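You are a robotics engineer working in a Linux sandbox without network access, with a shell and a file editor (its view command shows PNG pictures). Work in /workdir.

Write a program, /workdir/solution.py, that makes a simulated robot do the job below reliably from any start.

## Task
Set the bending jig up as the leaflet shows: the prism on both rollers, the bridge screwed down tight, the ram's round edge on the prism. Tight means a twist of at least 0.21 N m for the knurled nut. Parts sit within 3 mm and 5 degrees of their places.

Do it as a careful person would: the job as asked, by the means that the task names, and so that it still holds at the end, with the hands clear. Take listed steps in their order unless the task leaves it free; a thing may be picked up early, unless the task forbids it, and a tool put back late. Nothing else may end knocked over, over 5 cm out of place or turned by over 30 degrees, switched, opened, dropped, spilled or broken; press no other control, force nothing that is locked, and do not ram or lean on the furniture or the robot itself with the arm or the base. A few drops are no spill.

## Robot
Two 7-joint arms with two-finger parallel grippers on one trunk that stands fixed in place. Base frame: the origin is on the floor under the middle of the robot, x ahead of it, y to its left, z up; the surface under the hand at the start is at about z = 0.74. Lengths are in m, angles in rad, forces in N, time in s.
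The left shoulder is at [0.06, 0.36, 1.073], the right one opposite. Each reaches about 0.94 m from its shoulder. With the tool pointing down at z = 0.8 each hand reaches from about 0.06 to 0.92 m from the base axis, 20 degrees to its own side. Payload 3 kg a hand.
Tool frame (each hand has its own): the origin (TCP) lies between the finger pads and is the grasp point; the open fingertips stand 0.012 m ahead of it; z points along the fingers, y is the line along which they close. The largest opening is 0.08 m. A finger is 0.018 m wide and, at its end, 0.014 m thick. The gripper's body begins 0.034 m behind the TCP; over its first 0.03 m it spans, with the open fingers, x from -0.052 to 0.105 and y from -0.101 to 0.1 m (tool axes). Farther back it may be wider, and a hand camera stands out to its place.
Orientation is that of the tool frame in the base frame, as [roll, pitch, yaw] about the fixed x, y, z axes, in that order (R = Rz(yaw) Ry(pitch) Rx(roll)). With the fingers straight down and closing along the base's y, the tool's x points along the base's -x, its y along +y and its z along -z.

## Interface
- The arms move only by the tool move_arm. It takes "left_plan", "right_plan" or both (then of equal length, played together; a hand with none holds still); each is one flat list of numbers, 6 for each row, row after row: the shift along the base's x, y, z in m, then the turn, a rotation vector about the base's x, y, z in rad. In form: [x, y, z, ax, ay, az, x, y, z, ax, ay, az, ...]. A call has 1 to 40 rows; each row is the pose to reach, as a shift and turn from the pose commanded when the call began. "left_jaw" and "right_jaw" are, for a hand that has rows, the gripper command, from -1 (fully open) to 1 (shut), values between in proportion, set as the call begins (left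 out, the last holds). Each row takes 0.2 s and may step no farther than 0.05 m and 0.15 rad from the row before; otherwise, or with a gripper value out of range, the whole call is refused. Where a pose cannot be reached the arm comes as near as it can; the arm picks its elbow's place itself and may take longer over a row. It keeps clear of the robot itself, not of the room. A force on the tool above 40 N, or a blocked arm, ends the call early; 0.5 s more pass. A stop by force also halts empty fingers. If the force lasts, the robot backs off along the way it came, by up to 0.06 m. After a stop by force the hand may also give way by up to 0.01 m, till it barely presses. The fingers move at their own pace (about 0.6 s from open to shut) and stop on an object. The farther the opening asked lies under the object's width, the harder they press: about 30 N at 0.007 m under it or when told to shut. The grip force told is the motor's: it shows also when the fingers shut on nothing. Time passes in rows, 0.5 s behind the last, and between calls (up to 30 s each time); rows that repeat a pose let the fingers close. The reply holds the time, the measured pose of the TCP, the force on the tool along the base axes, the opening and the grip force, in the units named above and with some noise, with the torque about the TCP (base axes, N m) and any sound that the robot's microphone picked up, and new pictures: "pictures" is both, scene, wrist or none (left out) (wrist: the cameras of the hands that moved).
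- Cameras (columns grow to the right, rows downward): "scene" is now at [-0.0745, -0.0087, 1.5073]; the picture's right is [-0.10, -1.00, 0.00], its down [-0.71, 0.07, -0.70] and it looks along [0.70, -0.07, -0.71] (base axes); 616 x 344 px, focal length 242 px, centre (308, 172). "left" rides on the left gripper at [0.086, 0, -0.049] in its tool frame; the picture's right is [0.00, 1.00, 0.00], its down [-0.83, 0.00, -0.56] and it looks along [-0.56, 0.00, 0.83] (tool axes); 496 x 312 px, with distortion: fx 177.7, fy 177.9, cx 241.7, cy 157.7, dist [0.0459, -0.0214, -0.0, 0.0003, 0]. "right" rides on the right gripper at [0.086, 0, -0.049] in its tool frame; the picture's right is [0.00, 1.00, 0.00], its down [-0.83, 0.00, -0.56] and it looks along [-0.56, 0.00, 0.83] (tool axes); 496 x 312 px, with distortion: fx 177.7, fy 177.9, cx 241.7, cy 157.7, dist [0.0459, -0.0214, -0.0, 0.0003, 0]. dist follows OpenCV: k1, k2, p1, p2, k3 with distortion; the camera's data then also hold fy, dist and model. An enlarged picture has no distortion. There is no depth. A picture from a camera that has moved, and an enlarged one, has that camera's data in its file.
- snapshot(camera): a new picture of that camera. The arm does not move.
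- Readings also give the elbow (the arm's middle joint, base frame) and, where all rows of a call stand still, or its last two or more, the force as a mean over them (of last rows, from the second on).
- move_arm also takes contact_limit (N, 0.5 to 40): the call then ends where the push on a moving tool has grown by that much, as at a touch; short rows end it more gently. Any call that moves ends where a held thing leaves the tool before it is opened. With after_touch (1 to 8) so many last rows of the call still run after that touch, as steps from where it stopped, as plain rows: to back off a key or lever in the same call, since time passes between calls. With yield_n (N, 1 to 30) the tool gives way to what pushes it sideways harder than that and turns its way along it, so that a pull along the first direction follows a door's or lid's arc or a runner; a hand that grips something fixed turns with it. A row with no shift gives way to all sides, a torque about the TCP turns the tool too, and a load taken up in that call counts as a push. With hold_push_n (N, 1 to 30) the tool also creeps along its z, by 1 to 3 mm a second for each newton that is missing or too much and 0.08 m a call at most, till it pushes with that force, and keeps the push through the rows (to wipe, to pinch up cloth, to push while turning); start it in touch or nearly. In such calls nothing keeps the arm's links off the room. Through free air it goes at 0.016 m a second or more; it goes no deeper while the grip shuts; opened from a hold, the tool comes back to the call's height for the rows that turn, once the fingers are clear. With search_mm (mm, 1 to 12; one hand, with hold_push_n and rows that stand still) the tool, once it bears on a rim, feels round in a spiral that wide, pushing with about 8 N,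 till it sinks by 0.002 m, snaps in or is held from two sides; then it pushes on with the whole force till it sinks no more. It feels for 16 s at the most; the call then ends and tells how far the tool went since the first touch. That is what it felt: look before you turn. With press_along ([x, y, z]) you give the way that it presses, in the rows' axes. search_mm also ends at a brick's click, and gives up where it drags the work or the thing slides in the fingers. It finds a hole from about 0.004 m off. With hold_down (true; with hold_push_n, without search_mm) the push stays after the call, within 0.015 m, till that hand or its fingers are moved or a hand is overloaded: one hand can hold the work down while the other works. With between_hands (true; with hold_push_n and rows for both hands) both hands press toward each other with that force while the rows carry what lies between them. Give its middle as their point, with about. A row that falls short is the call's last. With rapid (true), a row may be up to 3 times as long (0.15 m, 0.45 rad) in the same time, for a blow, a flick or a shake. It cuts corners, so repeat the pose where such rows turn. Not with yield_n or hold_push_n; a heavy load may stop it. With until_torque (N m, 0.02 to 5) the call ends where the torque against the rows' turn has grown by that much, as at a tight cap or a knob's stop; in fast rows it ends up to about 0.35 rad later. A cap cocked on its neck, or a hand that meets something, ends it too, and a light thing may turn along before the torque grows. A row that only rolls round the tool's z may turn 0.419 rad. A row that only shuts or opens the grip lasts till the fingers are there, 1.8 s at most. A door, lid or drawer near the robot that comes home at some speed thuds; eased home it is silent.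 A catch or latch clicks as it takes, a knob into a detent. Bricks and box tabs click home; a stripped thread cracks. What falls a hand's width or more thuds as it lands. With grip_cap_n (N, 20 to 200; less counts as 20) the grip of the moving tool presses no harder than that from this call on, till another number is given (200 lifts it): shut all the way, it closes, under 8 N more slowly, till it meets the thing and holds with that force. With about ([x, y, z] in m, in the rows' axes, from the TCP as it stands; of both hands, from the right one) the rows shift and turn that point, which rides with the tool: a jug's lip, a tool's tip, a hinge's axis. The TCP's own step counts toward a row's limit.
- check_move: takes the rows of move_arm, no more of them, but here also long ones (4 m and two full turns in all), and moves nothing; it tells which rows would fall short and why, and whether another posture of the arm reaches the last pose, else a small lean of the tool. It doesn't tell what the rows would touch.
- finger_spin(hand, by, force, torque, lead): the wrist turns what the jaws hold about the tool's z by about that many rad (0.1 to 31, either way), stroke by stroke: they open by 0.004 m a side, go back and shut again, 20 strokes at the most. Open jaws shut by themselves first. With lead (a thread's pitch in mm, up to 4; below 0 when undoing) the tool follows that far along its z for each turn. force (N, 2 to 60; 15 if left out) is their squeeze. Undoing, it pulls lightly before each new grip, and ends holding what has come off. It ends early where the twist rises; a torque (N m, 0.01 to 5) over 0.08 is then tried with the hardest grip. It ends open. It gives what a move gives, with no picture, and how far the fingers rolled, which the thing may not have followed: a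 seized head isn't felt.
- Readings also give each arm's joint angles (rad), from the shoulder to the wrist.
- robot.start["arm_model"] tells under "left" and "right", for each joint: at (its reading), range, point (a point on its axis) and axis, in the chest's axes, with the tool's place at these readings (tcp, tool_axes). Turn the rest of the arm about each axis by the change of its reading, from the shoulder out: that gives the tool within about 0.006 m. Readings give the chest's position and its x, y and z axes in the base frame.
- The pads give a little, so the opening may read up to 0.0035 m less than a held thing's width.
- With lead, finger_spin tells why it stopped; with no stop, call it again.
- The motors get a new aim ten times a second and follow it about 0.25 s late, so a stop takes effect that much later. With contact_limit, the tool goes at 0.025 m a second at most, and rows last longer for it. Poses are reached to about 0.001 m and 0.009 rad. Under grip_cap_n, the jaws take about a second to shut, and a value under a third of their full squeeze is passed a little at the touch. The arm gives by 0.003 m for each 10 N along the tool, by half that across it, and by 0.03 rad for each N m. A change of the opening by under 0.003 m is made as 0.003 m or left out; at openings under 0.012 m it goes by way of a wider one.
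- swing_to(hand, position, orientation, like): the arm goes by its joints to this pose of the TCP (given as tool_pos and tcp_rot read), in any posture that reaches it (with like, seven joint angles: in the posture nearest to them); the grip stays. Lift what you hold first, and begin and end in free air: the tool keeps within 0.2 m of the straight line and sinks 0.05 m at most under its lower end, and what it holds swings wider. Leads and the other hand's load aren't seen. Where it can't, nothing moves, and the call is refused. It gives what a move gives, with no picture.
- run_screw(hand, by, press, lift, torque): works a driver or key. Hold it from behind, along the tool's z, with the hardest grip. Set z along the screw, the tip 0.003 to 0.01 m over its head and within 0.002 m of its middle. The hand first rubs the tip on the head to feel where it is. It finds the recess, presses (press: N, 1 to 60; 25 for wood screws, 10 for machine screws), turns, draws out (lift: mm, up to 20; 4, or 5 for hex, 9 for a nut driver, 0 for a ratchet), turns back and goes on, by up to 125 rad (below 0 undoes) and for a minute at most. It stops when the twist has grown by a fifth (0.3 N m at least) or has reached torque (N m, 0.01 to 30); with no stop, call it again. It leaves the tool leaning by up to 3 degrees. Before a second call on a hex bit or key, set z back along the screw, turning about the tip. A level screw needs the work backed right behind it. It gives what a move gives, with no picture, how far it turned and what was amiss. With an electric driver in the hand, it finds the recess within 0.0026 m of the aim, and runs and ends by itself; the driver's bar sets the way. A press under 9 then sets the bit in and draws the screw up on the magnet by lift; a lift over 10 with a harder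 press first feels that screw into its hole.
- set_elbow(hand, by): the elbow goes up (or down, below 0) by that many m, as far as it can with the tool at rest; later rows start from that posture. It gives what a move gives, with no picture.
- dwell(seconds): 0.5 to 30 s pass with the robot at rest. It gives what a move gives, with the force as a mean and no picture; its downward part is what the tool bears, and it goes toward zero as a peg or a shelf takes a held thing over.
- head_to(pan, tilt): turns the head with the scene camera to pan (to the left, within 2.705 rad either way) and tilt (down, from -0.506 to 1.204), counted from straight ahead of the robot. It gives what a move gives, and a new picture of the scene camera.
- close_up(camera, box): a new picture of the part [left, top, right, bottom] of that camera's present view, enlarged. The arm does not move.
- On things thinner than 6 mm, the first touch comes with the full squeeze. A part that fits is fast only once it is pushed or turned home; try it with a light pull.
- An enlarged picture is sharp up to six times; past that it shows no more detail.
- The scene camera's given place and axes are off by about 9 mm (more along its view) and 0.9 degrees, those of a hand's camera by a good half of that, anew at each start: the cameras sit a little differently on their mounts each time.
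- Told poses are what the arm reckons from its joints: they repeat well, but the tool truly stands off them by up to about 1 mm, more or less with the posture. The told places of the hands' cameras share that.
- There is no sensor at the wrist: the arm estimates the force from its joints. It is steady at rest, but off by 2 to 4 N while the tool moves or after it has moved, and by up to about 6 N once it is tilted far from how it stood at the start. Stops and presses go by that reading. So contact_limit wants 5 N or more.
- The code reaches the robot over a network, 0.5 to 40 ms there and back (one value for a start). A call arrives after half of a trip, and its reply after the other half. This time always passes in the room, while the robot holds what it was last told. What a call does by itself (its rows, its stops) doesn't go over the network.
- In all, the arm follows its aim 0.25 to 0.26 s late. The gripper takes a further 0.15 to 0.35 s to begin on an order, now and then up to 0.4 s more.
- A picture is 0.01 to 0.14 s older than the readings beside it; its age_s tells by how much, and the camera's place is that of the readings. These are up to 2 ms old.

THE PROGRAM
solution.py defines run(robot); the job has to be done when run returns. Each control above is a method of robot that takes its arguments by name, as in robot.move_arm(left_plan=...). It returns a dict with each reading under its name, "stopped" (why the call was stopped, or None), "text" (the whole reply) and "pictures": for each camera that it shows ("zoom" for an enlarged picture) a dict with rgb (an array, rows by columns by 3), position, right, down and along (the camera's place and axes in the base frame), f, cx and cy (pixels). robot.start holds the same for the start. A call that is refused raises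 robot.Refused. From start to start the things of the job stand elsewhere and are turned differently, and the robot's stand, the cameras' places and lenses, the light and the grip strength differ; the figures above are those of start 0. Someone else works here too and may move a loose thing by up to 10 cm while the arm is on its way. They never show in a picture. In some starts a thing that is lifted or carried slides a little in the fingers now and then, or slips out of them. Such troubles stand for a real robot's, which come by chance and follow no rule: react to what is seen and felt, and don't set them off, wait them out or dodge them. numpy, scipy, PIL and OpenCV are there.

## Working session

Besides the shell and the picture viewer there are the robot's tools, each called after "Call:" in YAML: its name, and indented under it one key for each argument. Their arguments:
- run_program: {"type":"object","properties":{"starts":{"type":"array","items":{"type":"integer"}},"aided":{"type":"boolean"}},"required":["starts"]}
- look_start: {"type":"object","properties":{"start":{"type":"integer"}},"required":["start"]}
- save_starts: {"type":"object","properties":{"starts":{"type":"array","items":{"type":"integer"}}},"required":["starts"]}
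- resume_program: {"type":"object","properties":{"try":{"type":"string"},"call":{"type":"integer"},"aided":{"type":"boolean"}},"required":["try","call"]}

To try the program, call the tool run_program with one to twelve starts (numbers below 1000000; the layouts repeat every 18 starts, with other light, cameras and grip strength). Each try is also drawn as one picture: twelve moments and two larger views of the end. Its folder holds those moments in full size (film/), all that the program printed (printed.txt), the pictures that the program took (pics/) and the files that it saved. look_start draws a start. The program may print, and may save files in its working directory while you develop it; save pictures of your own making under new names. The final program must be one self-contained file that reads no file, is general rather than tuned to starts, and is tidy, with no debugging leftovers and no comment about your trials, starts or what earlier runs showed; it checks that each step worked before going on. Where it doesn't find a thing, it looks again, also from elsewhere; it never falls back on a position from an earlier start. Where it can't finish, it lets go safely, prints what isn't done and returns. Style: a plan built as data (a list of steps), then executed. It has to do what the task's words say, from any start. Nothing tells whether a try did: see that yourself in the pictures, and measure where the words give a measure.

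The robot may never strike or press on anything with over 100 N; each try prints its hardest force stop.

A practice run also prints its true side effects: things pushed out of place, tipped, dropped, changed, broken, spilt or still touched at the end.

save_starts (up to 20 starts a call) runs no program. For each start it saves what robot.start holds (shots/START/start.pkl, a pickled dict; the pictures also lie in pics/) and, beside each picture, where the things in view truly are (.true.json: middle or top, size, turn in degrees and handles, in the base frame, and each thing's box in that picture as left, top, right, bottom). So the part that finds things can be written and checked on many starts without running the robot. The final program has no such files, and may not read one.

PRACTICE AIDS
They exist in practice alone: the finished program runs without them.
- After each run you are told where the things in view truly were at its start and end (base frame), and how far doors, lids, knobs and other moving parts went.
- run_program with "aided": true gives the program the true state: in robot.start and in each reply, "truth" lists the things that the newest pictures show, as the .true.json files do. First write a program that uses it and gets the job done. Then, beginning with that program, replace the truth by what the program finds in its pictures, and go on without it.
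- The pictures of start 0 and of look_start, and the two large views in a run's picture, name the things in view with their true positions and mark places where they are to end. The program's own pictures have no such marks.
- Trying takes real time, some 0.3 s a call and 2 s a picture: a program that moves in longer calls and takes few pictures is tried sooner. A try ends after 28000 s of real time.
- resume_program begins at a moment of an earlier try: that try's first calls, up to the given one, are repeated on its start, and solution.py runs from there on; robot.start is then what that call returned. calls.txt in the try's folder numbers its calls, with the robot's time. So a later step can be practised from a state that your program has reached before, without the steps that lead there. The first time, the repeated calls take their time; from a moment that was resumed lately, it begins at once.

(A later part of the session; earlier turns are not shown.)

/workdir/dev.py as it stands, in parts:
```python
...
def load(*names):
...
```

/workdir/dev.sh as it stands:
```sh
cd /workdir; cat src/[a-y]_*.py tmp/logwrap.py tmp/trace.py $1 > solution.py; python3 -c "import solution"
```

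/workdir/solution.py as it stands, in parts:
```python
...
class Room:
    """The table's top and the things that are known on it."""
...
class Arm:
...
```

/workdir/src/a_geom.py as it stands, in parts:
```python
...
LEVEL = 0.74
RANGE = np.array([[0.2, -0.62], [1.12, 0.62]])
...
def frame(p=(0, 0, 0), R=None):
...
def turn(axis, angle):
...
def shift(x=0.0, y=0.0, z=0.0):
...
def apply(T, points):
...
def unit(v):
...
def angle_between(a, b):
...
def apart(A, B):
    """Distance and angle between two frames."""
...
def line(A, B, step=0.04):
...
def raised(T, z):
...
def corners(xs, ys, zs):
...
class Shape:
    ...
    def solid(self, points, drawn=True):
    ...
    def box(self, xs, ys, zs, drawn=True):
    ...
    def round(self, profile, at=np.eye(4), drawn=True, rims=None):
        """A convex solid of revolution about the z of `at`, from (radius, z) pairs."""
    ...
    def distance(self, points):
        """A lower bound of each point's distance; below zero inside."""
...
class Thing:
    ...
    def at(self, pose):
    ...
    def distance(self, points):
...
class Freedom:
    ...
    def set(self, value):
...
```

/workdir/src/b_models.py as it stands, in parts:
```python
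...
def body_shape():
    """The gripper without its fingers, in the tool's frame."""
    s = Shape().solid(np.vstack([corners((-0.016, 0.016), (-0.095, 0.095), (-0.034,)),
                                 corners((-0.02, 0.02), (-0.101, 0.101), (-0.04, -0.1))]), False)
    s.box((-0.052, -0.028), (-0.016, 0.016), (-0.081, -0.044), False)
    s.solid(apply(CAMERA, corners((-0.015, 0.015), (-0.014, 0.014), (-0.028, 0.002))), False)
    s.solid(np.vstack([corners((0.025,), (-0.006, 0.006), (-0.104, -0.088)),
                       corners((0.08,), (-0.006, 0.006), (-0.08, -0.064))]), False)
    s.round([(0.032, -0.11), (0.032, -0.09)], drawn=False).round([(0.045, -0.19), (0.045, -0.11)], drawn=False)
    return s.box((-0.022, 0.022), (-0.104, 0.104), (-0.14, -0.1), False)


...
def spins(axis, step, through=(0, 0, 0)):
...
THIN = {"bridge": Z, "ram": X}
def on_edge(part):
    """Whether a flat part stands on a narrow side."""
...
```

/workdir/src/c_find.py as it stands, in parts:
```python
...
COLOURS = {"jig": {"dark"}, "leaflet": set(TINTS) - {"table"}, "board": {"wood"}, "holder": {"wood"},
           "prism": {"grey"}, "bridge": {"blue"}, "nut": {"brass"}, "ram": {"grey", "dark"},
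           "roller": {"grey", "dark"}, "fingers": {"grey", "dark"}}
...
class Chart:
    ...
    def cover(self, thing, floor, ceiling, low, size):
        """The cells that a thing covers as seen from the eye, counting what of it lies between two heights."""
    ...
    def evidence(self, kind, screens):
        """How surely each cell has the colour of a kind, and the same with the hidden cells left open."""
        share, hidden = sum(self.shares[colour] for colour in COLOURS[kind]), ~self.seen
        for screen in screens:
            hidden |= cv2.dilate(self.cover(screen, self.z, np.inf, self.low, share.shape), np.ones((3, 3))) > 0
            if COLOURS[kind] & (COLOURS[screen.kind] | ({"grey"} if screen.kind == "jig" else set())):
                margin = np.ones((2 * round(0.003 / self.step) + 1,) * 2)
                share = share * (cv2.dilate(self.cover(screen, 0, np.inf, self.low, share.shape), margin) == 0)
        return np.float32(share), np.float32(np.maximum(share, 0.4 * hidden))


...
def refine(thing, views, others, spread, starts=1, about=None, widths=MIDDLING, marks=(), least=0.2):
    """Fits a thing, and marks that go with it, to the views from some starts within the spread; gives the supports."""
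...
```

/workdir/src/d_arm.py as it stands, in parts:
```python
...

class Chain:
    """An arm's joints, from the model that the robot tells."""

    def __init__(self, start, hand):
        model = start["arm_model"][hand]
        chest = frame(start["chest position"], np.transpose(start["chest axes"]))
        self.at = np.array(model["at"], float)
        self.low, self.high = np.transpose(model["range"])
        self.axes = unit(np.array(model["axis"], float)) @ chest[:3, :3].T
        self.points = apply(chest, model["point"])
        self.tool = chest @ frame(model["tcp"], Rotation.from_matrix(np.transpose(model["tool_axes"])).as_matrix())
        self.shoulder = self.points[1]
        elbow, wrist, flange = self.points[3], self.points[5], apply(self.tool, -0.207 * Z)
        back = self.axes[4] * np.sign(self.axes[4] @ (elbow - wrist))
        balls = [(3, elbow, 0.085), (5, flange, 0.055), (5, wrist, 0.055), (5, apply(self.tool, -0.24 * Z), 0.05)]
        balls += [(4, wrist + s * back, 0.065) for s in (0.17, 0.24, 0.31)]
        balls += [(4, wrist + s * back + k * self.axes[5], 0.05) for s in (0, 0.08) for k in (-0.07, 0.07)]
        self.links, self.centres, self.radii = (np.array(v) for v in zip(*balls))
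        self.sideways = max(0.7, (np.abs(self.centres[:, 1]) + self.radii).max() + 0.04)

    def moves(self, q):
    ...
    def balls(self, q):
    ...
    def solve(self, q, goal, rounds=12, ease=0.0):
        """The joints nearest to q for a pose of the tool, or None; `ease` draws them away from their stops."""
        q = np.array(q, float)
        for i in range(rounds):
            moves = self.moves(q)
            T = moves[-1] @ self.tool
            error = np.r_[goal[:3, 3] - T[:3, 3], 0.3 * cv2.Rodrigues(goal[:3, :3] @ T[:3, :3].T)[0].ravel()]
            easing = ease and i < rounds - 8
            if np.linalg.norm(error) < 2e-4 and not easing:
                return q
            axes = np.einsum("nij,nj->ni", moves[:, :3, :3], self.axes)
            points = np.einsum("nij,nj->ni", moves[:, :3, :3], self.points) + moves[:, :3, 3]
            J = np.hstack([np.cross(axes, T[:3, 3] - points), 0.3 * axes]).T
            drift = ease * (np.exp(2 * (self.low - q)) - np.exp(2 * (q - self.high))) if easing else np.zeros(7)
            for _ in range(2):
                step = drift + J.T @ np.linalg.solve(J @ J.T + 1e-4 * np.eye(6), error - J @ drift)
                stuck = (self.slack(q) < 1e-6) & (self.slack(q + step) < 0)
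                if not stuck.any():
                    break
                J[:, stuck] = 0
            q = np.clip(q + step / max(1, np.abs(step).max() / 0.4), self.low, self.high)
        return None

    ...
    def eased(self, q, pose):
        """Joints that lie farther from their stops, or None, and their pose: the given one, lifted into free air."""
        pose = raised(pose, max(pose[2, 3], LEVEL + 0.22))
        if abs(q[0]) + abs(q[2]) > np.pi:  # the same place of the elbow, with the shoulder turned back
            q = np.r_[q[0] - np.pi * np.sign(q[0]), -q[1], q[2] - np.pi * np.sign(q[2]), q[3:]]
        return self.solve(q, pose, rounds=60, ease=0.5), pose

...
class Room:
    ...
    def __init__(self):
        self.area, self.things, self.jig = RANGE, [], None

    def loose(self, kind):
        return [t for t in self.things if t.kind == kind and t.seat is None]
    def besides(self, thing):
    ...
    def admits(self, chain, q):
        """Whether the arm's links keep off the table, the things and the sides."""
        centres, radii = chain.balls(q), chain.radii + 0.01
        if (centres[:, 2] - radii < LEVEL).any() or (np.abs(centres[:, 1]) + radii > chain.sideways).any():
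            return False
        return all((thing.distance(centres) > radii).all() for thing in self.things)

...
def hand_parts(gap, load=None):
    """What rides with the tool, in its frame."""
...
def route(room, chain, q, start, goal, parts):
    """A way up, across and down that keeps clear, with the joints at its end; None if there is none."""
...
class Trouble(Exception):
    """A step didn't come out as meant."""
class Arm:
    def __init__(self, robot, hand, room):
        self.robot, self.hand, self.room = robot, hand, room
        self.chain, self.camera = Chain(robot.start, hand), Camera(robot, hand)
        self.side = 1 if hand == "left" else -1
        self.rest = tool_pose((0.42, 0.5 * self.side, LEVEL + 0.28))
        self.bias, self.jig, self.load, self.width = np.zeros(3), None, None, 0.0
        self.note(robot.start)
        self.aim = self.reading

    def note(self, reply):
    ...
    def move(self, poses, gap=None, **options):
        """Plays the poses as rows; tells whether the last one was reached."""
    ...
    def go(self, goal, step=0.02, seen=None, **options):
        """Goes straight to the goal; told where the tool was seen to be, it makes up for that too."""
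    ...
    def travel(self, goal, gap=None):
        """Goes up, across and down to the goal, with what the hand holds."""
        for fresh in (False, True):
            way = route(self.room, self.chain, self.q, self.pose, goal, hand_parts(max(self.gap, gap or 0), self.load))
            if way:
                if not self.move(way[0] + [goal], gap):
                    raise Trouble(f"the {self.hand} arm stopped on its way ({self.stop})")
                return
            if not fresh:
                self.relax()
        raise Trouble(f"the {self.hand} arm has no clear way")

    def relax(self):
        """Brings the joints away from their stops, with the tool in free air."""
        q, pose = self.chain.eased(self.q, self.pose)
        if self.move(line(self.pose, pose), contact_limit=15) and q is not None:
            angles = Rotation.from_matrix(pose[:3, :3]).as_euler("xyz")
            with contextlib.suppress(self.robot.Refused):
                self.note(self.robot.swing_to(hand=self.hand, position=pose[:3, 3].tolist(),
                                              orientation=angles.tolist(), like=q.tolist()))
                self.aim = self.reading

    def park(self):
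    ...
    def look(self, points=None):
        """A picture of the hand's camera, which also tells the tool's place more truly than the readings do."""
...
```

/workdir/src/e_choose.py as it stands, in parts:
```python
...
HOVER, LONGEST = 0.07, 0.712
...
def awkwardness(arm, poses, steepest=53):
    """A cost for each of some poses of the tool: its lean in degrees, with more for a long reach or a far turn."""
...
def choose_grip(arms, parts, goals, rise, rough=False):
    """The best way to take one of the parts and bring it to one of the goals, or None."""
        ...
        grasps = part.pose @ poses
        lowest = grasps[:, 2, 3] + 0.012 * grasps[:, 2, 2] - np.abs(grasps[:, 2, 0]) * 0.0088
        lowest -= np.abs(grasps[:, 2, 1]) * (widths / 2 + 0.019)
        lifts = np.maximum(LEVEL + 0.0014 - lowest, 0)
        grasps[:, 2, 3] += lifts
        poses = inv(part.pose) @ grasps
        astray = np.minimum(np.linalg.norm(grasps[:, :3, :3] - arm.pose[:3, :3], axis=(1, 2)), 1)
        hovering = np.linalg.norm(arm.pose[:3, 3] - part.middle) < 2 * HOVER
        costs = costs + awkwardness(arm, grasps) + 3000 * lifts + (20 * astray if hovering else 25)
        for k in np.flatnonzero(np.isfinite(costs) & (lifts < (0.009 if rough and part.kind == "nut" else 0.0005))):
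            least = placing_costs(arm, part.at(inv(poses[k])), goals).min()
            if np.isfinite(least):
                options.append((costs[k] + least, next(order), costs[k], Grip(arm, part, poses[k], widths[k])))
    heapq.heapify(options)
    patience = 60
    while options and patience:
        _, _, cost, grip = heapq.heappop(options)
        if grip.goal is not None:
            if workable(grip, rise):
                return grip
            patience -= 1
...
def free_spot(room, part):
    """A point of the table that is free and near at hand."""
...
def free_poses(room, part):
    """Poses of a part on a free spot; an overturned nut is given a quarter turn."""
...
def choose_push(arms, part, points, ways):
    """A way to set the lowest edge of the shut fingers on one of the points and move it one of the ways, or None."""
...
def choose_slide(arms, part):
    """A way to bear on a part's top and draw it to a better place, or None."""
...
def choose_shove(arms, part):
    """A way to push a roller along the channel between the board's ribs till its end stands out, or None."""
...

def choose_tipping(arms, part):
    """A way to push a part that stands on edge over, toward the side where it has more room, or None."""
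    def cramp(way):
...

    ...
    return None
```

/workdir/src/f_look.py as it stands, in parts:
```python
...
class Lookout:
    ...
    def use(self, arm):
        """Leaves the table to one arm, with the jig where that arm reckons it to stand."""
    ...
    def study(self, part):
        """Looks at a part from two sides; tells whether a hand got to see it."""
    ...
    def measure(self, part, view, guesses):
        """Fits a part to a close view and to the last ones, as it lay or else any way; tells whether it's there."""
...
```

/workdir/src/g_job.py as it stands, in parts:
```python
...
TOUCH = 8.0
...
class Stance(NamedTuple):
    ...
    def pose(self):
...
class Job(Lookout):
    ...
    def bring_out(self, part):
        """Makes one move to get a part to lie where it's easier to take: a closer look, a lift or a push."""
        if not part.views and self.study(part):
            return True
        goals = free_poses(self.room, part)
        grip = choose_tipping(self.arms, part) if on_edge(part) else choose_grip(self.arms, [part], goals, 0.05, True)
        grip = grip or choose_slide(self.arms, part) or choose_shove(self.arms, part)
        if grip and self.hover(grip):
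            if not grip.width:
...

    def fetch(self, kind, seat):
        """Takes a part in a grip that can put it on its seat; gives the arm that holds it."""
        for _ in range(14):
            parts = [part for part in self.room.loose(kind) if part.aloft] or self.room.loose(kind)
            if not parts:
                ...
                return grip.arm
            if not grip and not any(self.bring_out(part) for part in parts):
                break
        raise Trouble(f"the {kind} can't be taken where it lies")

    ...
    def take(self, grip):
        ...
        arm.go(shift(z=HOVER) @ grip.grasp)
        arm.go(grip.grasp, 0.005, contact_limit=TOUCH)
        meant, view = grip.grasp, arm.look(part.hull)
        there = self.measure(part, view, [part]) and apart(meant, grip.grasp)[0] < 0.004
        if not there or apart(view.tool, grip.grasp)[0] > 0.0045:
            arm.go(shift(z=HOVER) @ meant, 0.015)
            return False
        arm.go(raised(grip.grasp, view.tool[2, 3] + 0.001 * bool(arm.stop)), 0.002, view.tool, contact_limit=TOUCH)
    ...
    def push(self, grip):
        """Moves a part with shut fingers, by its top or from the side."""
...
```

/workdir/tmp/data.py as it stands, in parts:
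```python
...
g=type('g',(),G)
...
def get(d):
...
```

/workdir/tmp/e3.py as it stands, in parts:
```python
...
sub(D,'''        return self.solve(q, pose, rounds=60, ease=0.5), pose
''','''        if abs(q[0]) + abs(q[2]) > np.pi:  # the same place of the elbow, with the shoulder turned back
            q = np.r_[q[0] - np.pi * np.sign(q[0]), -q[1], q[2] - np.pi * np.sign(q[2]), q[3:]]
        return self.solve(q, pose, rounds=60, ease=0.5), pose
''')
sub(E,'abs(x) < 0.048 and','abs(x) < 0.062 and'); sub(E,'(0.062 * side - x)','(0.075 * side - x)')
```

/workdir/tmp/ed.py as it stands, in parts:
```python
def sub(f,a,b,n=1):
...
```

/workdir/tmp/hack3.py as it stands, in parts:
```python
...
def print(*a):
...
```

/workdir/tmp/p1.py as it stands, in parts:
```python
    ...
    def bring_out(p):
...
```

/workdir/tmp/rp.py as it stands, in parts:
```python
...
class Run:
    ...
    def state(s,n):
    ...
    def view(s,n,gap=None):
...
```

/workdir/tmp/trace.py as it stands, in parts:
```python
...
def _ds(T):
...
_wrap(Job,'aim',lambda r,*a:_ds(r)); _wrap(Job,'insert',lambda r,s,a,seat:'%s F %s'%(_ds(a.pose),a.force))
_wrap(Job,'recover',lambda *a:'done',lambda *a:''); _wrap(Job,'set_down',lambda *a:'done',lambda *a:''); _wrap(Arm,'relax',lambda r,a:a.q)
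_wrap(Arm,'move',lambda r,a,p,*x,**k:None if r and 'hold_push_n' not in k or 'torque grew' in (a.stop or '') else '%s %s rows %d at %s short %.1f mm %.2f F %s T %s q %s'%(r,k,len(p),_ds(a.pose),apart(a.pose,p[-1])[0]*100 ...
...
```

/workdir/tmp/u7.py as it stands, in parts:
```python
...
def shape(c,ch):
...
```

```bash
cd /workdir/tmp; sed -n 275,300p ../runs/026_start13/trace.txt | cut -c1-150; cat > t7.py <<'E'
from rp import *
import time
r=Run('026_start13'); room=r.state(330); part=room.loose('bridge')[0]; others=room.besides(part)
print([ (n,e.get('tag')) for n,e in r.L.items() if 314<n<345])
for ns in ([318],[322],[326],[330],[334],[337],[330,334],[334,337]):
  vs=[r.view(max(k for k in r.L if k<=n),0.052) for n in ns]
  for spread,st in ((g.ANY_WAY,8),((0.008,0.008,0.01,0.8,0.8,0.3),24)):
    t=part.at(part.pose); t0=time.time()
    s=g.refine(t,vs,others,spread,st,widths=g.CLOSE,least=0); print(ns,np.round(s,2),(t.middle*1000).round(1),np.degrees(g.angle_between(t.pose[:3,2],g.Z)).round(),round(time.time()-t0,1))
E
OMP_NUM_THREADS=1 python3 t7.py
```

```text
 314  620 recover done (cpu 25)
 314  620 ===== set the bridge on the posts
 314  620 choose_grip right [513.4, 62.7, 756.0] yaw 38 lean 0 > [608.1, -108.1, 860.3] yaw -0 lean 0 op 52  
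 318  632  measure True [0.74] bridge [501.5, 64.6, 756.0] yaw 127 tilt 90 err [-3.5, 2.6, -1.0] tilt 40 
 318  632 hover False 
 318  632 choose_grip NONE 
 318  632 choose_push left [483.2, 88.3, 773.0] yaw -30 lean 0 by [ 0.031 -0.04   0.009] 
 322  643  measure True [0.14] bridge [506.9, 55.9, 749.9] yaw 128 tilt 1 err [1.9, -6.1, -7.1] tilt 40 
 322  643 hover False 
 322  643 choose_grip right [506.9, 56.1, 756.9] yaw 38 lean 1 > [608.1, -108.1, 860.3] yaw -0 lean 0 op 52  
 326  654  measure True [0.72] bridge [499.7, 63.3, 756.0] yaw 128 tilt 90 err [-5.3, 1.3, -1.0] tilt 40 
 326  654 hover False 
 326  654 choose_grip NONE 
 326  654 choose_push left [481.3, 87.0, 773.0] yaw -30 lean 0 by [ 0.031 -0.04   0.009] 
 330  665  measure True [0.11] bridge [506.6, 56.2, 750.6] yaw 128 tilt 5 err [1.6, -5.8, -6.4] tilt 40 
 330  665 hover False 
 330  665 choose_grip right [506.3, 56.7, 757.6] yaw 38 lean 5 > [608.1, -108.1, 860.3] yaw -0 lean 0 op 52  
 334  676  measure True [0.09] bridge [501.9, 57.0, 754.3] yaw 128 tilt 7 err [-3.1, -5.0, -2.7] tilt 40 
 334  676 hover True 
 337  682  measure False [0.08] bridge [501.9, 57.0, 754.3] yaw 128 tilt 7 err [-3.1, -5.0, -2.7] tilt 40 
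 338  684 take False gap 51.8 
 338  684 choose_grip right [492.2, 50.7, 761.9] yaw 37 lean 7 > [594.6, -108.1, 860.3] yaw -0 lean 0 op 52  
 341  686  measure True [0.62] bridge [501.4, 59.8, 761.5] yaw 128 tilt 10 err [-3.6, -2.2, 4.5] tilt 40 
 341  686 hover False 
 341  686 choose_grip right [500.8, 60.8, 768.4] yaw 38 lean 10 > [606.6, -108.1, 860.3] yaw -0 lean 0 op 52  
 344  689  measure True [0.63] bridge [502.8, 61.6, 761.6] yaw 128 tilt 10 err [-2.2, -0.4, 4.6] tilt 40 
[(317, 'hover'), (318, 'hover'), (321, 'hover'), (322, 'hover'), (325, 'hover'), (326, 'hover'), (329, 'hover'), (330, 'hover'), (333, 'hover'), (334, 'hover'), (337, 'take'), (340, 'hover'), (341, 'hover'), (343, 'hover'), (344, 'hover')]
[318] [0.44] [512.6  66.8 752.6] 6.0 0.3
[318] [0.43] [507.6  67.6 747.3] 43.0 0.9
[322] [0.52] [518.2  59.2 744.4] 5.0 0.3
[322] [0.52] [518.4  59.  744.1] 5.0 1.0
[326] [0.34] [513.8  65.2 749.9] 4.0 0.3
[326] [0.4] [509.6  69.  748.1] 44.0 0.9
[330] [0.5] [518.3  59.2 744.7] 5.0 0.4
[330] [0.51] [518.6  59.1 744.4] 5.0 1.3
[334] [0.33] [510.3  63.1 746.8] 6.0 0.3
[334] [0.44] [513.   67.8 757. ] 16.0 0.8
[337] [0.57] [511.6  68.5 754.8] 6.0 0.2
[337] [0.47] [511.   63.9 748.1] 5.0 0.9
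[330, 334] [0.5  0.14] [516.7  58.  744.7] 5.0 0.7
[330, 334] [0.49 0.13] [517.   57.9 744.4] 5.0 2.1
[334, 337] [0.29 0.58] [511.   68.1 754.9] 7.0 0.5
[334, 337] [0.32 0.33] [509.6  68.9 746.9] 40.0 1.6
```

```bash
cd /workdir/tmp; cat ed.py; mkdir -p src031; cp ../src/* src031/; python3 - <<'E'
from ed import *
sub(B,'''    return s.box((-0.022, 0.022), (-0.104, 0.104), (-0.14, -0.1), False)
''','''    s.solid(apply(turn(Z, -np.pi / 4), corners((-0.024, 0.024), (-0.095, 0.095), (-0.145, -0.111))), False)
    return s.box((-0.022, 0.022), (-0.104, 0.104), (-0.14, -0.1), False)
''')
sub(B,'"""The gripper without its fingers, in the tool\'s frame."""','"""The gripper without its fingers, with the camera and the lugs of the wrist, in the tool\'s frame."""')
sub(D,'''        self.sideways = max(0.7, (np.abs(self.centres[:, 1]) + self.radii).max() + 0.04)
''','''        self.side = 1 if hand == "left" else -1
        self.sideways = max(0.7, (self.side * self.centres[:, 1] + self.radii).max() + 0.04)
''')
sub(D,'''        """The joints nearest to q for a pose of the tool, or None; `ease` draws them away from their stops."""''',
'''        """The joints nearest to q for a pose of the tool, or None; `ease` draws them off their stops, elbow up."""''')
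sub(D,'''            drift = ease * (np.exp(2 * (self.low - q)) - np.exp(2 * (q - self.high))) if easing else np.zeros(7)
''','''            drift = ease * easing * (np.exp(2 * (self.low - q)) - np.exp(2 * (q - self.high)) - UPRIGHT * q)
''')
sub(D,'''            easing = ease and i < rounds - 8
''','''            easing = ease > 0 and i < rounds - 8
''')
sub(D,'''class Chain:
''','''UPRIGHT = np.array([0, 0, 0.4, 0, 0, 0, 0])  # the elbow is highest where the upper arm isn't rolled


class Chain:
''')
sub(D,'''        """Whether the arm's links keep off the table, the things and the sides."""
        centres, radii = chain.balls(q), chain.radii + 0.01
        if (centres[:, 2] - radii < LEVEL).any() or (np.abs(centres[:, 1]) + radii > chain.sideways).any():
            return False
''','''        """Whether the arm's links keep off the table, the things, the room's side and the other hand at rest."""
        centres, radii = chain.balls(q), chain.radii + 0.01
        out, up = chain.side * centres[:, 1], centres[:, 2] - LEVEL
        if (up < radii).any() or (out + radii > chain.sideways).any() or (out - radii < -0.36).any():
            return False
''')
sub(D,'''        self.side = 1 if hand == "left" else -1
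        self.rest =''','''        self.side = self.chain.side
        self.rest =''')
sub(D,'''        for fresh in (False, True):
            way = route(self.room, self.chain, self.q, self.pose, goal, hand_parts(max(self.gap, gap or 0), self.load))
            if way:
                if not self.move(way[0] + [goal], gap):
                    raise Trouble(f"the {self.hand} arm stopped on its way ({self.stop})")
                return
            if not fresh:
                self.relax()
        raise Trouble(f"the {self.hand} arm has no clear way")

    def relax(self):
        """Brings the joints away from their stops, with the tool in free air."""
        q, pose = self.chain.eased(self.q, self.pose)
        if self.move(line(self.pose, pose), contact_limit=15) and q is not None:
            angles = Rotation.from_matrix(pose[:3, :3]).as_euler("xyz")
            with contextlib.suppress(self.robot.Refused):
                self.note(self.robot.swing_to(hand=self.hand, position=pose[:3, 3].tolist(),
                                              orientation=angles.tolist(), like=q.tolist()))
                self.aim = self.reading
''','''        for posture in (None, self.chain.eased(self.q, self.pose), self.home):
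            if posture:
                self.relax(*posture)
            way = route(self.room, self.chain, self.q, self.pose, goal, hand_parts(max(self.gap, gap or 0), self.load))
            if way:
                if not self.move(way[0] + [goal], gap):
                    raise Trouble(f"the {self.hand} arm stopped on its way ({self.stop})")
                return
        raise Trouble(f"the {self.hand} arm has no clear way")

    def relax(self, q, pose):
        """Lifts the tool into free air, and swings the arm to an easier posture."""
        if self.move(line(self.pose, raised(self.pose, pose[2, 3])), contact_limit=15) and q is not None:
            angles = Rotation.from_matrix(pose[:3, :3]).as_euler("xyz")
            with contextlib.suppress(self.robot.Refused):
                self.note(self.robot.swing_to(hand=self.hand, position=pose[:3, 3].tolist(),
                                              orientation=angles.tolist(), like=q.tolist()))
                self.aim = self.reading
''')
sub(D,'''        self.bias, self.jig, self.load''','''        self.home = self.chain.eased(self.chain.at, self.rest)
        self.bias, self.jig, self.load''')
sub(D,'''        self.area, self.things, self.jig = RANGE, [], None
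''','''        self.area, self.things, self.jig = RANGE, [], None
        self.balks = []  # poses of the tool that something unknown has kept it from
''')
sub(E,'''        costs = costs + awkwardness(arm, grasps) + 3000 * lifts + (20 * astray if hovering else 25)
''','''        costs = costs + awkwardness(arm, grasps) + 3000 * lifts + (20 * astray if hovering else 25)
        for balk in arm.room.balks:
            off = grasps - balk
            costs += 80 * np.maximum(1 - np.linalg.norm(off * (1, 1, 1, 40), axis=(1, 2)), 0)
''')
a=open(E).read(); i=a.index('def choose_tipping')
open(E,'w').write(a[:i]+'''def choose_nudge(arms, part):
    """A way to push a part from the side toward where it has room, so that it falls if it's on edge; or None."""
    room, skin = arms[0].room, apply(part.pose, part.shape.skin)
    spot, low, top = free_spot(room, part), part.bottom, skin[:, 2].max()

    def cramp(way):
        space = min(thing.distance(skin + 0.03 * way).min() for thing in room.besides(part))
        return 0.3 * np.linalg.norm(part.middle + 0.03 * way - spot) - min(space, 0.05)

    across = unit(part.pose[:3, :3] @ THIN[part.kind] * (1, 1, 0)) if on_edge(part) else X
    for way in sorted(spins(Z, 180 if on_edge(part) else 30)[:, :3, :3] @ across, key=cramp)[:4 * (not part.aloft)]:
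        back = ((part.middle - skin) @ way).max() + 0.02
        start = np.r_[(part.middle - back * way)[:2], max(top - 0.011, low + 0.003)]
        if grip := choose_push(arms, part, [start], [0.05 * way + 0.009 * on_edge(part) * Z]):
            return grip
    return None
''')
sub(G,'''        if not part.views and self.study(part):
            return True
        goals = free_poses(self.room, part)
        grip = choose_tipping(self.arms, part) if on_edge(part) else choose_grip(self.arms, [part], goals, 0.05, True)
        grip = grip or choose_slide(self.arms, part) or choose_shove(self.arms, part)
''','''        if not part.views and self.study(part) or on_edge(part) and self.nudge(part):
            return True
        goals = free_poses(self.room, part)
        grip = choose_grip(self.arms, [part], goals, 0.05, True)
        grip = grip or choose_slide(self.arms, part) or choose_shove(self.arms, part)
''')
sub(G,'''    def fetch(self, kind, seat):
        """Takes a part in a grip that can put it on its seat; gives the arm that holds it."""
        for _ in range(14):
''','''    def nudge(self, part):
        """Pushes a part so that it comes to lie otherwise; tells whether there was a way to."""
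        grip = choose_nudge(self.arms, part)
        if grip:
            self.use(grip.arm)
            grip.arm.travel(shift(z=HOVER) @ grip.grasp, 0.06)
            self.push(grip)
        return bool(grip)

    def fetch(self, kind, seat):
        """Takes a part in a grip that can put it on its seat; gives the arm that holds it."""
        for n in range(14):
''')
sub(G,'''            if not grip and not any(self.bring_out(part) for part in parts):
                break
''','''            hopeful = grip or any(self.bring_out(part) for part in parts)
            if (n == 7 or not hopeful) and not self.nudge(grip.part if grip else parts[0]) and not hopeful:
                break
''')
sub(G,'''        arm.go(grip.grasp, 0.005, contact_limit=TOUCH)
        meant, view = grip.grasp, arm.look(part.hull)
        there = self.measure(part, view, [part]) and apart(meant, grip.grasp)[0] < 0.004
        if not there or apart(view.tool, grip.grasp)[0] > 0.0045:
            arm.go''','''        arm.go(grip.grasp, 0.005, contact_limit=TOUCH)
        meant, view = grip.grasp, arm.look(part.hull)
        there = self.measure(part, view, [part]) and apart(meant, grip.grasp)[0] < 0.004
        if not there or apart(view.tool, grip.grasp)[0] > 0.0045:
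            self.room.balks += [meant] * bool(there)
            arm.go''')
sub(C,'''        share, hidden = sum(self.shares[colour] for colour in COLOURS[kind]), ~self.seen
        for screen in screens:
            hidden |= cv2.dilate(self.cover(screen, self.z, np.inf, self.low, share.shape), np.ones((3, 3))) > 0
            if COLOURS[kind] & (COLOURS[screen.kind] | ({"grey"} if screen.kind == "jig" else set())):
                margin = np.ones((2 * round(0.003 / self.step) + 1,) * 2)
                share = share * (cv2.dilate(self.cover(screen, 0, np.inf, self.low, share.shape), margin) == 0)
        return''','''        def covered(screen, floor, margin):
            kernel = np.ones((2 * margin + 1,) * 2)
            return cv2.dilate(self.cover(screen, floor, np.inf, self.low, self.seen.shape), kernel) > 0

        shares, hidden = {colour: self.shares[colour] for colour in COLOURS[kind]}, ~self.seen
        for screen in screens:
            hidden |= covered(screen, self.z, 1)
            floors = dict.fromkeys(COLOURS[screen.kind], 0) | ({"grey": LEVEL + 0.02} if screen.kind == "jig" else {})
            for colour in shares.keys() & floors:
                shares[colour] = shares[colour] * ~covered(screen, floors[colour], round(0.003 / self.step))
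        share = sum(shares.values())
        return''')
E
sed -i 's/_wrap(Arm,.relax.,lambda r,a:a.q)/_wrap(Arm,"relax",lambda r,a,q,T:"%s wanted %s"%(a.q,q is not None and q.round(2))); _wrap(Job,"nudge",lambda r,*a:r)/' trace.py; sed -i "s/_wrap(Arm,'relax',lambda r,a:a.q)//" trace.py; grep -n relax trace.py | cut -c1-400; cd ..; sh dev.sh; sed -i 's/^    qq=a.chain.follow.*/    e=a.chain.eased(q,T); print("eased",e[0].round(2),[pv(a.chain.pose(q+s*(e[0]-q)))[:3].round().tolist() for s in (0.25,0.5,0.75)],bool(g.route(room,a.chain,e[0],e[1],a.rest,g.hand_parts(0.08))),"home",a.home[0].round(2)); continue/' tmp/t2.py; cd tmp; python3 t2.py | grep eased; head -20 p1.py; head -20 p2.py; ls
```

```text
def sub(f,a,b,n=1):
    s=open(f).read(); assert s.count(a)>=1,(f,a); open(f,'w').write(s.replace(a,b) if n==0 else s.replace(a,b,n))
A,B,C,D,E,F,G=['/workdir/src/'+x for x in('a_geom.py','b_models.py','c_find.py','d_arm.py','e_choose.py','f_look.py','g_job.py')]
47:_wrap(Job,'recover',lambda *a:'done',lambda *a:''); _wrap(Job,'set_down',lambda *a:'done',lambda *a:''); _wrap(Arm,"relax",lambda r,a,q,T:"%s wanted %s"%(a.q,q is not None and q.round(2))); _wrap(Job,"nudge",lambda r,*a:r)
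eased [-1.01  0.64  1.79  2.43 -0.76  1.01  1.29] [[399.0, 50.0, 981.0], [399.0, 50.0, 982.0], [399.0, 50.0, 981.0]] False home [-0.36 -0.43 -0.01  2.65 -0.    0.92 -0.37]
eased [-1.01  0.64  1.78  2.43 -0.76  1.01  1.29] [[400.0, -51.0, 981.0], [400.0, -51.0, 982.0], [400.0, -51.0, 981.0]] False home [-0.36 -0.43 -0.01  2.65 -0.    0.92 -0.37]
eased [-1.    0.6   1.77  2.4  -0.71  1.01  1.24] [[412.0, 51.0, 986.0], [412.0, 51.0, 986.0], [412.0, 51.0, 986.0]] False home [-0.36 -0.43 -0.01  2.65 -0.01  0.92 -0.37]
eased [-1.03  0.65  1.79  2.44 -0.76  1.03  1.28] [[403.0, 60.0, 981.0], [403.0, 60.0, 981.0], [403.0, 60.0, 981.0]] False home [-0.36 -0.43 -0.01  2.65 -0.    0.92 -0.37]
from data import *
import time
W=pickle.load(open('/workdir/tmp/worlds.pkl','rb'))
def mkjob(n):
    st,T,area=W[n]; job=g.Job(type('R',(),dict(start=st))); room=job.room; room.things=[g.Thing(k,g.SHAPES[k],p) for k,p in T]; room.jig=room.things[0]; room.area=area
    if room.jig.pose[0,1]<0: room.jig.pose=room.jig.pose@g.turn(g.Z,np.pi)
    for a in job.arms:
        way=g.route(g.Room(),a.chain,a.q,a.pose,a.rest,g.hand_parts(.08)); a.q=way[1]; a.reading=a.aim=a.rest
    return job
def world(n): j=mkjob(n); return j.room,j.arms
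def desc(T):
    y,l=g.yaw_and_lean(T); return '%.0f/%.0f'%(np.degrees(y),np.degrees(np.linalg.norm(l)))
def dry(job,full):
    room,arms=job.room,job.arms; out=[]
    def bring_out(p):
        c=g.choose_grip(arms,[p],g.free_poses(room,p),0.05,True) or g.choose_slide(arms,p)
        if c: out.append('%s %s %s %s>%s %s'%('RELAY' if c.width else 'SLIDE',p.kind,c.arm.hand[0],desc(c.grasp),desc(c.goal@c.pose),np.round((c.pose if c.width else c.goal-p.pose)[:3,3]*1000))); p.pose=c.goal
        else: out.append('STUCK %s %s'%(p.kind,np.round(p.middle,3)))
        return bool(c)
    job.bring_out=bring_out; job.make_room(list(g.SEATS.values())); out.append('::')
# dry planning of drop states
from p1 import *
S=list(g.SEATS.values())
def trial(n,rng,kind,tilt,axis):
    job=mkjob(n); room=job.room; k=[i for i,s in enumerate(S) if s[0]==kind][-1 if rng.random()<.5 else 0]
    for kk,seat in S[:k]: room.swap(room.loose(kk)[0],g.Seated(kk,room.jig,seat))
    p=room.loose(kind)[0]; seat=S[k][1]; home=p.middle[:2].copy()
    for _ in range(200):
        xy=home+rng.normal(0,0.045,2)+rng.uniform(0,0.3)*(room.jig.place[:2]-home)
        p.pose=g.shift(*xy,g.LEVEL)@g.turn(g.Z,rng.uniform(0,6.28))@g.lying(kind,tilt,axis)
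        if room.clearance(g.shift(z=0.004),[p],[p])>0.002: break
    out=['%s%d@%s j%s'%(kind,tilt,np.round(p.middle[:2]*1000).astype(int),np.round(g.apply(g.inv(room.jig.pose),p.middle)[:2]*1000).astype(int))]
    for _ in range(6):
        if job.grip_for([p],seat): return True,out
        c=g.choose_tipping(job.arms,p) if g.on_edge(p) else g.choose_grip(job.arms,[p],g.free_poses(room,p),0.05,True)
        tip=c and g.on_edge(p); c=c or g.choose_slide(job.arms,p)
        if not c: return False,out+['STUCK@%s'%np.round(p.middle[:2]*1000).astype(int)]
        q=p.at(c.goal)
        if tip:
            out.append('tip %s'%desc(c.grasp)); m=(p.middle+0.55*(q.middle-p.middle))[:2]
a.out
c1.py
c2.py
c_bak.py
cal.pkl
col.pkl
d1.out
d1.py
d2.py
d3.py
d4.py
d5.py
d6.py
d7.py
data.py
df.py
drops.py
e.py
e1.py
e2.py
e3.py
e4.py
e5.py
ed.py
exp_base.py
fing.py
fing2.py
hack1.py
hack2.py
hack3.py
hack4.py
ims.pkl
jigfit.py
kin.py
kin2.py
kin3.py
lay.py
logwrap.py
m.png
m0.pkl
m2.png
mounts.pkl
mr0.pkl
o0.txt
o1.txt
o2.txt
odd.sh
odd2.py
p1.py
p2.py
parts.py
pv.py
rp.py
s1.py
s2.py
setup.pkl
show.py
si.py
src020
src021
src022
src031
t1.py
t2.py
t3.py
t4.py
t5.py
t6.py
t7.py
t8.py
t9.py
trace.py
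tri.py
u1.py
u2.py
u3.py
u4.py
u5.py
u6.py
u7.py
v1.py
v2.py
v3.py
v4.py
v5.py
v6.py
w1.py
worlds.pkl
```

```bash
cd /workdir/tmp; python3 - <<'E'
from ed import *
sub(D,'''        if abs(q[0]) + abs(q[2]) > np.pi:  # the same place of the elbow, with the shoulder turned back
            q = np.r_[q[0] - np.pi * np.sign(q[0]), -q[1], q[2] - np.pi * np.sign(q[2]), q[3:]]
        return self.solve(q, pose, rounds=60, ease=0.5), pose
''','''        return self.solve(np.r_[q[0] + q[2], 0, 0, q[3:]], pose, rounds=60, ease=0.5), pose
''')
sub(D,'"""Joints that lie farther from their stops, or None, and their pose: the given one, lifted into free air."""','"""Joints with the elbow up and far from their stops, or None, and their pose: the given one, in free air."""')
E
python3 t2.py | grep eased; sed -n 20,60p p1.py;  (OMP_NUM_THREADS=1 python3 p1.py 0 9 > o0.txt & OMP_NUM_THREADS=1 python3 p1.py 9 18 > o1.txt; wait; cat o0.txt o1.txt | cut -c1-260)
```

```text
eased [ 0.69 -0.13  0.05  2.49  0.01  0.78  0.73] [[374.0, 59.0, 902.0], [375.0, 74.0, 883.0], [391.0, 70.0, 916.0]] True home [-0.36 -0.43 -0.01  2.65 -0.    0.92 -0.37]
eased [ 0.69 -0.13  0.05  2.48  0.01  0.79  0.73] [[376.0, -60.0, 904.0], [378.0, -74.0, 886.0], [393.0, -70.0, 918.0]] True home [-0.36 -0.43 -0.01  2.65 -0.01  0.92 -0.37]
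eased [ 0.67 -0.11  0.05  2.45  0.01  0.81  0.72] [[391.0, 59.0, 913.0], [392.0, 71.0, 896.0], [405.0, 68.0, 927.0]] True home [-0.36 -0.43 -0.01  2.65 -0.01  0.92 -0.37]
eased [ 0.67 -0.14  0.05  2.49  0.02  0.8   0.71] [[377.0, 69.0, 901.0], [378.0, 84.0, 882.0], [395.0, 81.0, 916.0]] True home [-0.36 -0.43 -0.01  2.65 -0.01  0.92 -0.37]
    job.bring_out=bring_out; job.make_room(list(g.SEATS.values())); out.append('::')
    for kind,seat in g.SEATS.values():
        for _ in range(3):
            c=job.grip_for(room.loose(kind),seat)
            if c or not bring_out(room.loose(kind)[0]): break
        p=c.part if c else room.loose(kind)[0]
        if full or not c: out.append(kind[:3]+(' %s %s>%s'%(c.arm.hand[0],desc(c.grasp),desc(c.goal@c.pose)) if c else ' NONE'))
        room.swap(p,g.Seated(kind,room.jig,seat))
    return ' | '.join(out)
if __name__=='__main__':
  for n in [int(a) for a in sys.argv[1:]] or range(18):
    t0=time.time(); print(n,dry(mkjob(n),len(sys.argv)>1),'%.0fs'%(time.time()-t0),flush=True)
0 :: | rol l -15/5>0/11 | rol l -15/0>-0/0 | pri r 69/0>90/0 | bri r 16/0>-0/0 | nut l -30/10>-30/10 | nut l -0/0>-30/0 | ram r 113/0>-90/85 7s
9 :: | rol l -0/0>0/0 | rol l 0/0>0/0 | pri l -82/0>-90/0 | bri r -6/0>0/0 | nut l -0/0>-15/0 | nut l -30/0>-30/0 | ram r 135/0>-90/85 5s
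9 :: | rol l -0/0>0/0 | rol l 0/0>0/0 | pri l -82/0>-90/0 | bri r -6/0>0/0 | nut l -0/0>-15/0 | nut l -30/0>-30/0 | ram r 135/0>-90/85 5sTraceback (most recent call last):
  File "/workdir/tmp/p1.py", line 31, in <module>
    t0=time.time(); print(n,dry(mkjob(n),len(sys.argv)>1),'%.0fs'%(time.time()-t0),flush=True)
                                ~~~~~^^^
  File "/workdir/tmp/p1.py", line 5, in mkjob
    st,T,area=W[n]; job=g.Job(type('R',(),dict(start=st))); room=job.room; room.things=[g.Thing(k,g.SHAPES[k],p) for k,p in T]; room.jig=room.things[0]; room.area=area
              ~^^^
KeyError: 18
```

```bash
cd /workdir/tmp; python3 - <<'E'
from ed import *
sub(D,'''            with contextlib.suppress(self.robot.Refused):
                self.note(self.robot.swing_to(hand=self.hand, position=pose[:3, 3].tolist(),
                                              orientation=angles.tolist(), like=q.tolist()))
                self.aim = self.reading
''','''            with contextlib.suppress(self.robot.Refused):
                self.note(self.robot.set_elbow(hand=self.hand, by=0.3))
            with contextlib.suppress(self.robot.Refused):
                self.note(self.robot.swing_to(hand=self.hand, position=pose[:3, 3].tolist(),
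                                              orientation=angles.tolist(), like=q.tolist()))
            self.aim = self.reading
''')
E
cat > hack4.py <<'E'

class Talk:
    def __init__(s,r): s.r=r; s.start=r.start; s.Refused=r.Refused
    def __getattr__(s,n):
        def f(**k):
            try: r=getattr(s.r,n)(**k)
            except s.r.Refused as e: print(n,'REFUSED',str(e)[:200]); raise
            print(n,r['clock'],r['left_joint angles'],r['left_tool_pos'],r['stopped']); return r
        return f
def run(robot):
    st=pickle.load(open("/workdir/runs/RUN/start.pkl","rb"))
    robot.start["arm_model"]=st["arm_model"]; robot.start["pictures"]=st["pictures"]
    a=Arm(Talk(robot),'left',Room()); print(a.q,_ds(a.pose))
    e=a.chain.eased(a.q,a.pose); print(e[0].round(2)); a.relax(*e)
    a.relax(*a.home)
E
cat > x.sh <<'E'
# x.sh HACK RUN
cd /workdir; cat src/[a-y]_*.py tmp/logwrap.py > solution.py; sed -n 1,3p tmp/trace.py >> solution.py; sed "s/RUN/$2/" tmp/$1 >> solution.py; python3 -c "import solution"
E
sh x.sh hack4.py 026_start12; (OMP_NUM_THREADS=1 python3 p1.py 1 2 3 4 5 6 7 8 > o0.txt & OMP_NUM_THREADS=1 python3 p1.py 10 11 12 13 14 15 16 17 > o1.txt; wait; cat o0.txt o1.txt | cut -c1-260)
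```

```text
1 :: | rol l 0/0>0/0 | rol l 0/0>0/0 | pri r -32/0>90/0 | bri l -85/0>0/0 | nut l -0/0>-30/0 | nut l -15/0>-30/0 | ram r 61/0>-90/85 6s
2 :: | rol l -15/0>0/0 | rol l -15/0>0/0 | pri r 50/0>90/0 | bri r 25/0>0/0 | nut r 30/0>30/0 | nut l 75/48>-30/5 | ram r 23/0>-90/85 6s
3 :: | rol l -15/0>0/0 | rol l -15/0>0/0 | pri r -30/0>90/0 | bri r -53/0>0/0 | nut l -15/0>-30/0 | nut r 15/0>30/0 | ram r 179/0>-90/85 7s
4 SLIDE ram r -45/0>-45/0 [-25. -43.   0.] | RELAY ram r -75/5>15/4 [-7.  0. 26.] | :: | rol l -22/0>0/0 | rol l -22/0>0/0 | pri l -47/0>-90/0 | bri r -68/0>0/0 | nut l -15/0>-30/0 | nut l -15/0>-30/0 | ram r 15/1>-90/85 8s
5 SLIDE bridge r 15/25>15/25 [-45. -78.   0.] | RELAY nut l -75/0>-30/0 [ 0.  0. 17.] | :: | rol l -7/5>0/11 | rol l -7/0>-0/0 | pri r 96/0>90/0 | bri r 98/0>-0/0 | nut l -15/10>-30/10 | nut l -30/0>-30/0 | ram r 143/0>-90/85 9s
6 :: | rol r 1/10>-0/0 | rol l 0/10>-0/10 | pri r 103/0>90/0 | bri r -48/0>-0/0 | nut r 30/0>15/0 | nut l 3/12>-30/50 | ram r -53/5>-90/90 5s
7 RELAY ram r 60/0>90/1 [-7.  0. 26.] | :: | rol l 8/0>-0/0 | rol l 8/0>-0/0 | pri r -38/0>90/0 | bri r -53/0>-0/0 | nut r 45/0>30/0 | nut l -45/0>-30/0 | ram l -90/1>90/85 5s
8 :: | rol l 0/0>0/0 | rol l -0/0>0/0 | pri r 32/0>90/0 | bri r -33/0>0/0 | nut l -0/0>-30/0 | nut l -0/5>-30/5 | ram l -120/10>90/95 5s
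10 :: | rol l -15/0>0/0 | rol l -15/0>0/0 | pri r 73/0>90/0 | bri r -10/25>0/25 | nut l -15/0>-30/0 | nut l -75/0>-30/0 | ram r -83/0>-90/85 6s
11 RELAY prism l -67/9>-45/9 [ 1.  1. 28.] | :: | rol l -15/0>0/0 | rol l -15/0>0/0 | pri l -45/0>-90/0 | bri r 14/0>0/0 | nut l -15/0>-30/0 | nut l -30/0>-30/0 | ram r 142/0>-90/85 6s
12 SLIDE ram r 30/35>30/35 [-113. -113.    0.] | :: | rol l -8/0>-0/0 | rol l -8/0>-0/0 | pri r -63/0>90/0 | bri r -32/0>-0/0 | nut l -0/0>-30/0 | nut l 35/11>-30/0 | ram r -97/0>-90/85 7s
13 SLIDE bridge r 15/0>15/0 [   0. -180.    0.] | :: | rol l -22/0>-0/0 | rol l -22/0>-0/0 | pri r -26/0>90/0 | bri r 111/30>-0/30 | nut r 15/0>30/0 | nut r 45/0>30/0 | ram r 1/0>90/85 9s
14 RELAY bridge r 88/9>15/9 [-2. -1. 20.] | :: | rol l -8/0>0/0 | rol l -8/0>0/0 | pri l -57/0>-90/0 | bri r 15/0>0/0 | nut l -0/0>-30/0 | nut l -150/10>-30/10 | ram r 53/0>-90/85 5s
15 STUCK nut [ 0.811 -0.046  0.747] | STUCK nut [ 0.811 -0.046  0.747] | :: | rol l 15/0>0/0 | rol l 15/0>0/0 | pri r 92/0>90/0 | bri l -74/0>0/0 | nut l -30/0>-30/0 | STUCK nut [ 0.811 -0.046  0.747] | nut NONE | ram r 166/0>-90/85 25s
16 :: | rol l -22/0>0/0 | rol l -22/0>0/0 | pri l 18/0>-90/0 | bri l -70/0>0/0 | nut l 30/0>-30/0 | nut l -15/15>-30/15 | ram r 82/0>-90/85 4s
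17 :: | rol l -0/0>1/0 | rol l -0/0>1/0 | pri l -73/0>-89/0 | bri r -40/0>1/0 | nut l -30/0>-29/0 | nut l -1/29>-29/15 | ram r 60/0>-89/85 3s
```

Call:
resume_program:
  try: "026_start12"
  call: 195
  aided: true

```text
start 12: the program ran to its end; ended at 452 s after 6 calls; force stops 0; side effects: none; picture: runs/031_start12/film.png
truly, at the start (base frame, m): support roller middle [0.581, 0.282, 0.761], turned -100.0 degrees; support roller middle [0.57, 0.221, 0.761], turned -100.0 degrees; concrete prism middle [0.532, -0.251, 0.76], turned 116.0 degrees; blue bridge middle [0.694, -0.14, 0.749], turned -122.0 degrees; loading ram middle [0.93, -0.233, 0.75], turned 86.0 degrees; knurled nut middle [0.671, 0.407, 0.747], turned 116.0 degrees; knurled nut middle [0.666, 0.316, 0.749], turned 47.0 degrees; parts board middle [0.61, 0.246, 0.75], turned -100.0 degrees; wooden holder middle [0.743, -0.25, 0.754], turned -90.0 degrees; bending jig base middle [0.708, 0.04, 0.81], turned -90.0 degrees
truly, at the end (base frame, m): support roller middle [0.709, -0.01, 0.78], turned 90.0 degrees; support roller middle [0.663, 0.13, 0.763], turned -92.0 degrees; concrete prism middle [0.532, -0.251, 0.76], turned 116.0 degrees; blue bridge middle [0.694, -0.14, 0.749], turned -122.0 degrees; loading ram middle [0.822, -0.345, 0.75], turned 87.0 degrees; knurled nut middle [0.671, 0.407, 0.747], turned 116.0 degrees; knurled nut middle [0.667, 0.316, 0.749], turned 48.0 degrees; parts board middle [0.61, 0.246, 0.75], turned -100.0 degrees
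[ 2.056 -0.482 -1.299  2.449 -0.599  0.916  1.182] [400.4, 49.7, 979.9] yaw 0 lean 1
[ 0.69 -0.13  0.05  2.48  0.01  0.78  0.73]
move_arm 443.4 [2.058, -0.482, -1.3, 2.449, -0.597, 0.918, 1.182] [0.4004, 0.0496, 0.98] None
set_elbow 444.5 [1.765, -0.25, -1.025, 2.473, -0.293, 0.815, 0.96] [0.4002, 0.0495, 0.9797] None
swing_to 447.0 [0.702, -0.136, 0.037, 2.487, 0.003, 0.777, 0.738] [0.4006, 0.0501, 0.9802] None
move_arm 449.1 [0.7, -0.202, 0.042, 2.443, 0.007, 0.887, 0.737] [0.3999, 0.0497, 1.0197] None
set_elbow 449.9 [0.7, -0.202, 0.04, 2.443, 0.007, 0.887, 0.737] [0.4, 0.0496, 1.0194] None
swing_to 452.3 [-0.351, -0.433, -0.021, 2.656, -0.012, 0.913, -0.363] [0.4197, 0.5003, 1.0201] None
```

```bash
cd /workdir/tmp; sh x.sh hack4.py 026_start16
```

```text
(no output)
```

Call:
resume_program:
  try: "026_start16"
  call: 358
  aided: true

```text
start 16: the program ran to its end; ended at 781 s after 6 calls; force stops 0; side effects: jig nut1 is still touched; jig bridge was dropped, not set down; jig prism was dropped, not set down; picture: runs/032_start16/film.png
truly, at the start (base frame, m): support roller middle [0.603, 0.331, 0.761], turned -111.0 degrees; support roller middle [0.581, 0.274, 0.761], turned -111.0 degrees; concrete prism middle [0.489, 0.086, 0.76], turned -161.0 degrees; blue bridge middle [0.474, -0.129, 0.749], turned -161.0 degrees; loading ram middle [0.683, -0.126, 0.75], turned -103.0 degrees; knurled nut middle [0.886, 0.315, 0.747], turned 1.0 degrees; knurled nut middle [0.672, 0.274, 0.755], turned -7.0 degrees; wooden holder middle [0.743, -0.25, 0.754], turned -90.0 degrees; bending jig base middle [0.708, 0.04, 0.81], turned -90.0 degrees; parts board middle [0.625, 0.29, 0.75], turned -111.0 degrees; leaflet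 middle [0.935, 0.01, 0.873], turned -99.0 degrees
truly, at the end (base frame, m): support roller middle [0.708, 0.09, 0.78], turned -90.0 degrees; support roller middle [0.708, -0.01, 0.78], turned -90.0 degrees; concrete prism middle [0.708, 0.041, 0.805], turned 90.0 degrees; blue bridge middle [0.708, 0.039, 0.854], turned -90.0 degrees; loading ram middle [0.683, -0.126, 0.75], turned -103.0 degrees; knurled nut middle [0.886, 0.315, 0.747], turned 1.0 degrees; knurled nut middle [0.42, 0.5, 1.013], turned 45.0 degrees; parts board middle [0.625, 0.29, 0.75], turned -111.0 degrees
[ 2.423 -0.876 -2.199  1.866 -0.909  0.909 -0.368] [678.3, 277.8, 832.8] yaw -60 lean 0
[ 0.13  0.35  0.    1.9  -0.    0.9  -0.91]
move_arm 770.0 [2.29, -0.705, -1.99, 1.854, -0.73, 1.091, -0.457] [0.6779, 0.2774, 0.9597] None
set_elbow 771.6 [2.841, -0.386, -2.67, 1.894, -0.218, 0.918, -0.768] [0.6779, 0.2769, 0.9599] None
swing_to REFUSED it found no way there; nothing moved
move_arm 774.6 [2.658, -0.346, -2.459, 1.831, -0.25, 1.058, -0.747] [0.6784, 0.2774, 1.0204] None
set_elbow 775.4 [2.658, -0.346, -2.459, 1.831, -0.248, 1.056, -0.747] [0.6782, 0.2772, 1.0201] None
swing_to 780.9 [-0.346, -0.431, -0.026, 2.653, -0.016, 0.92, -0.363] [0.4199, 0.5001, 1.0205] None
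```

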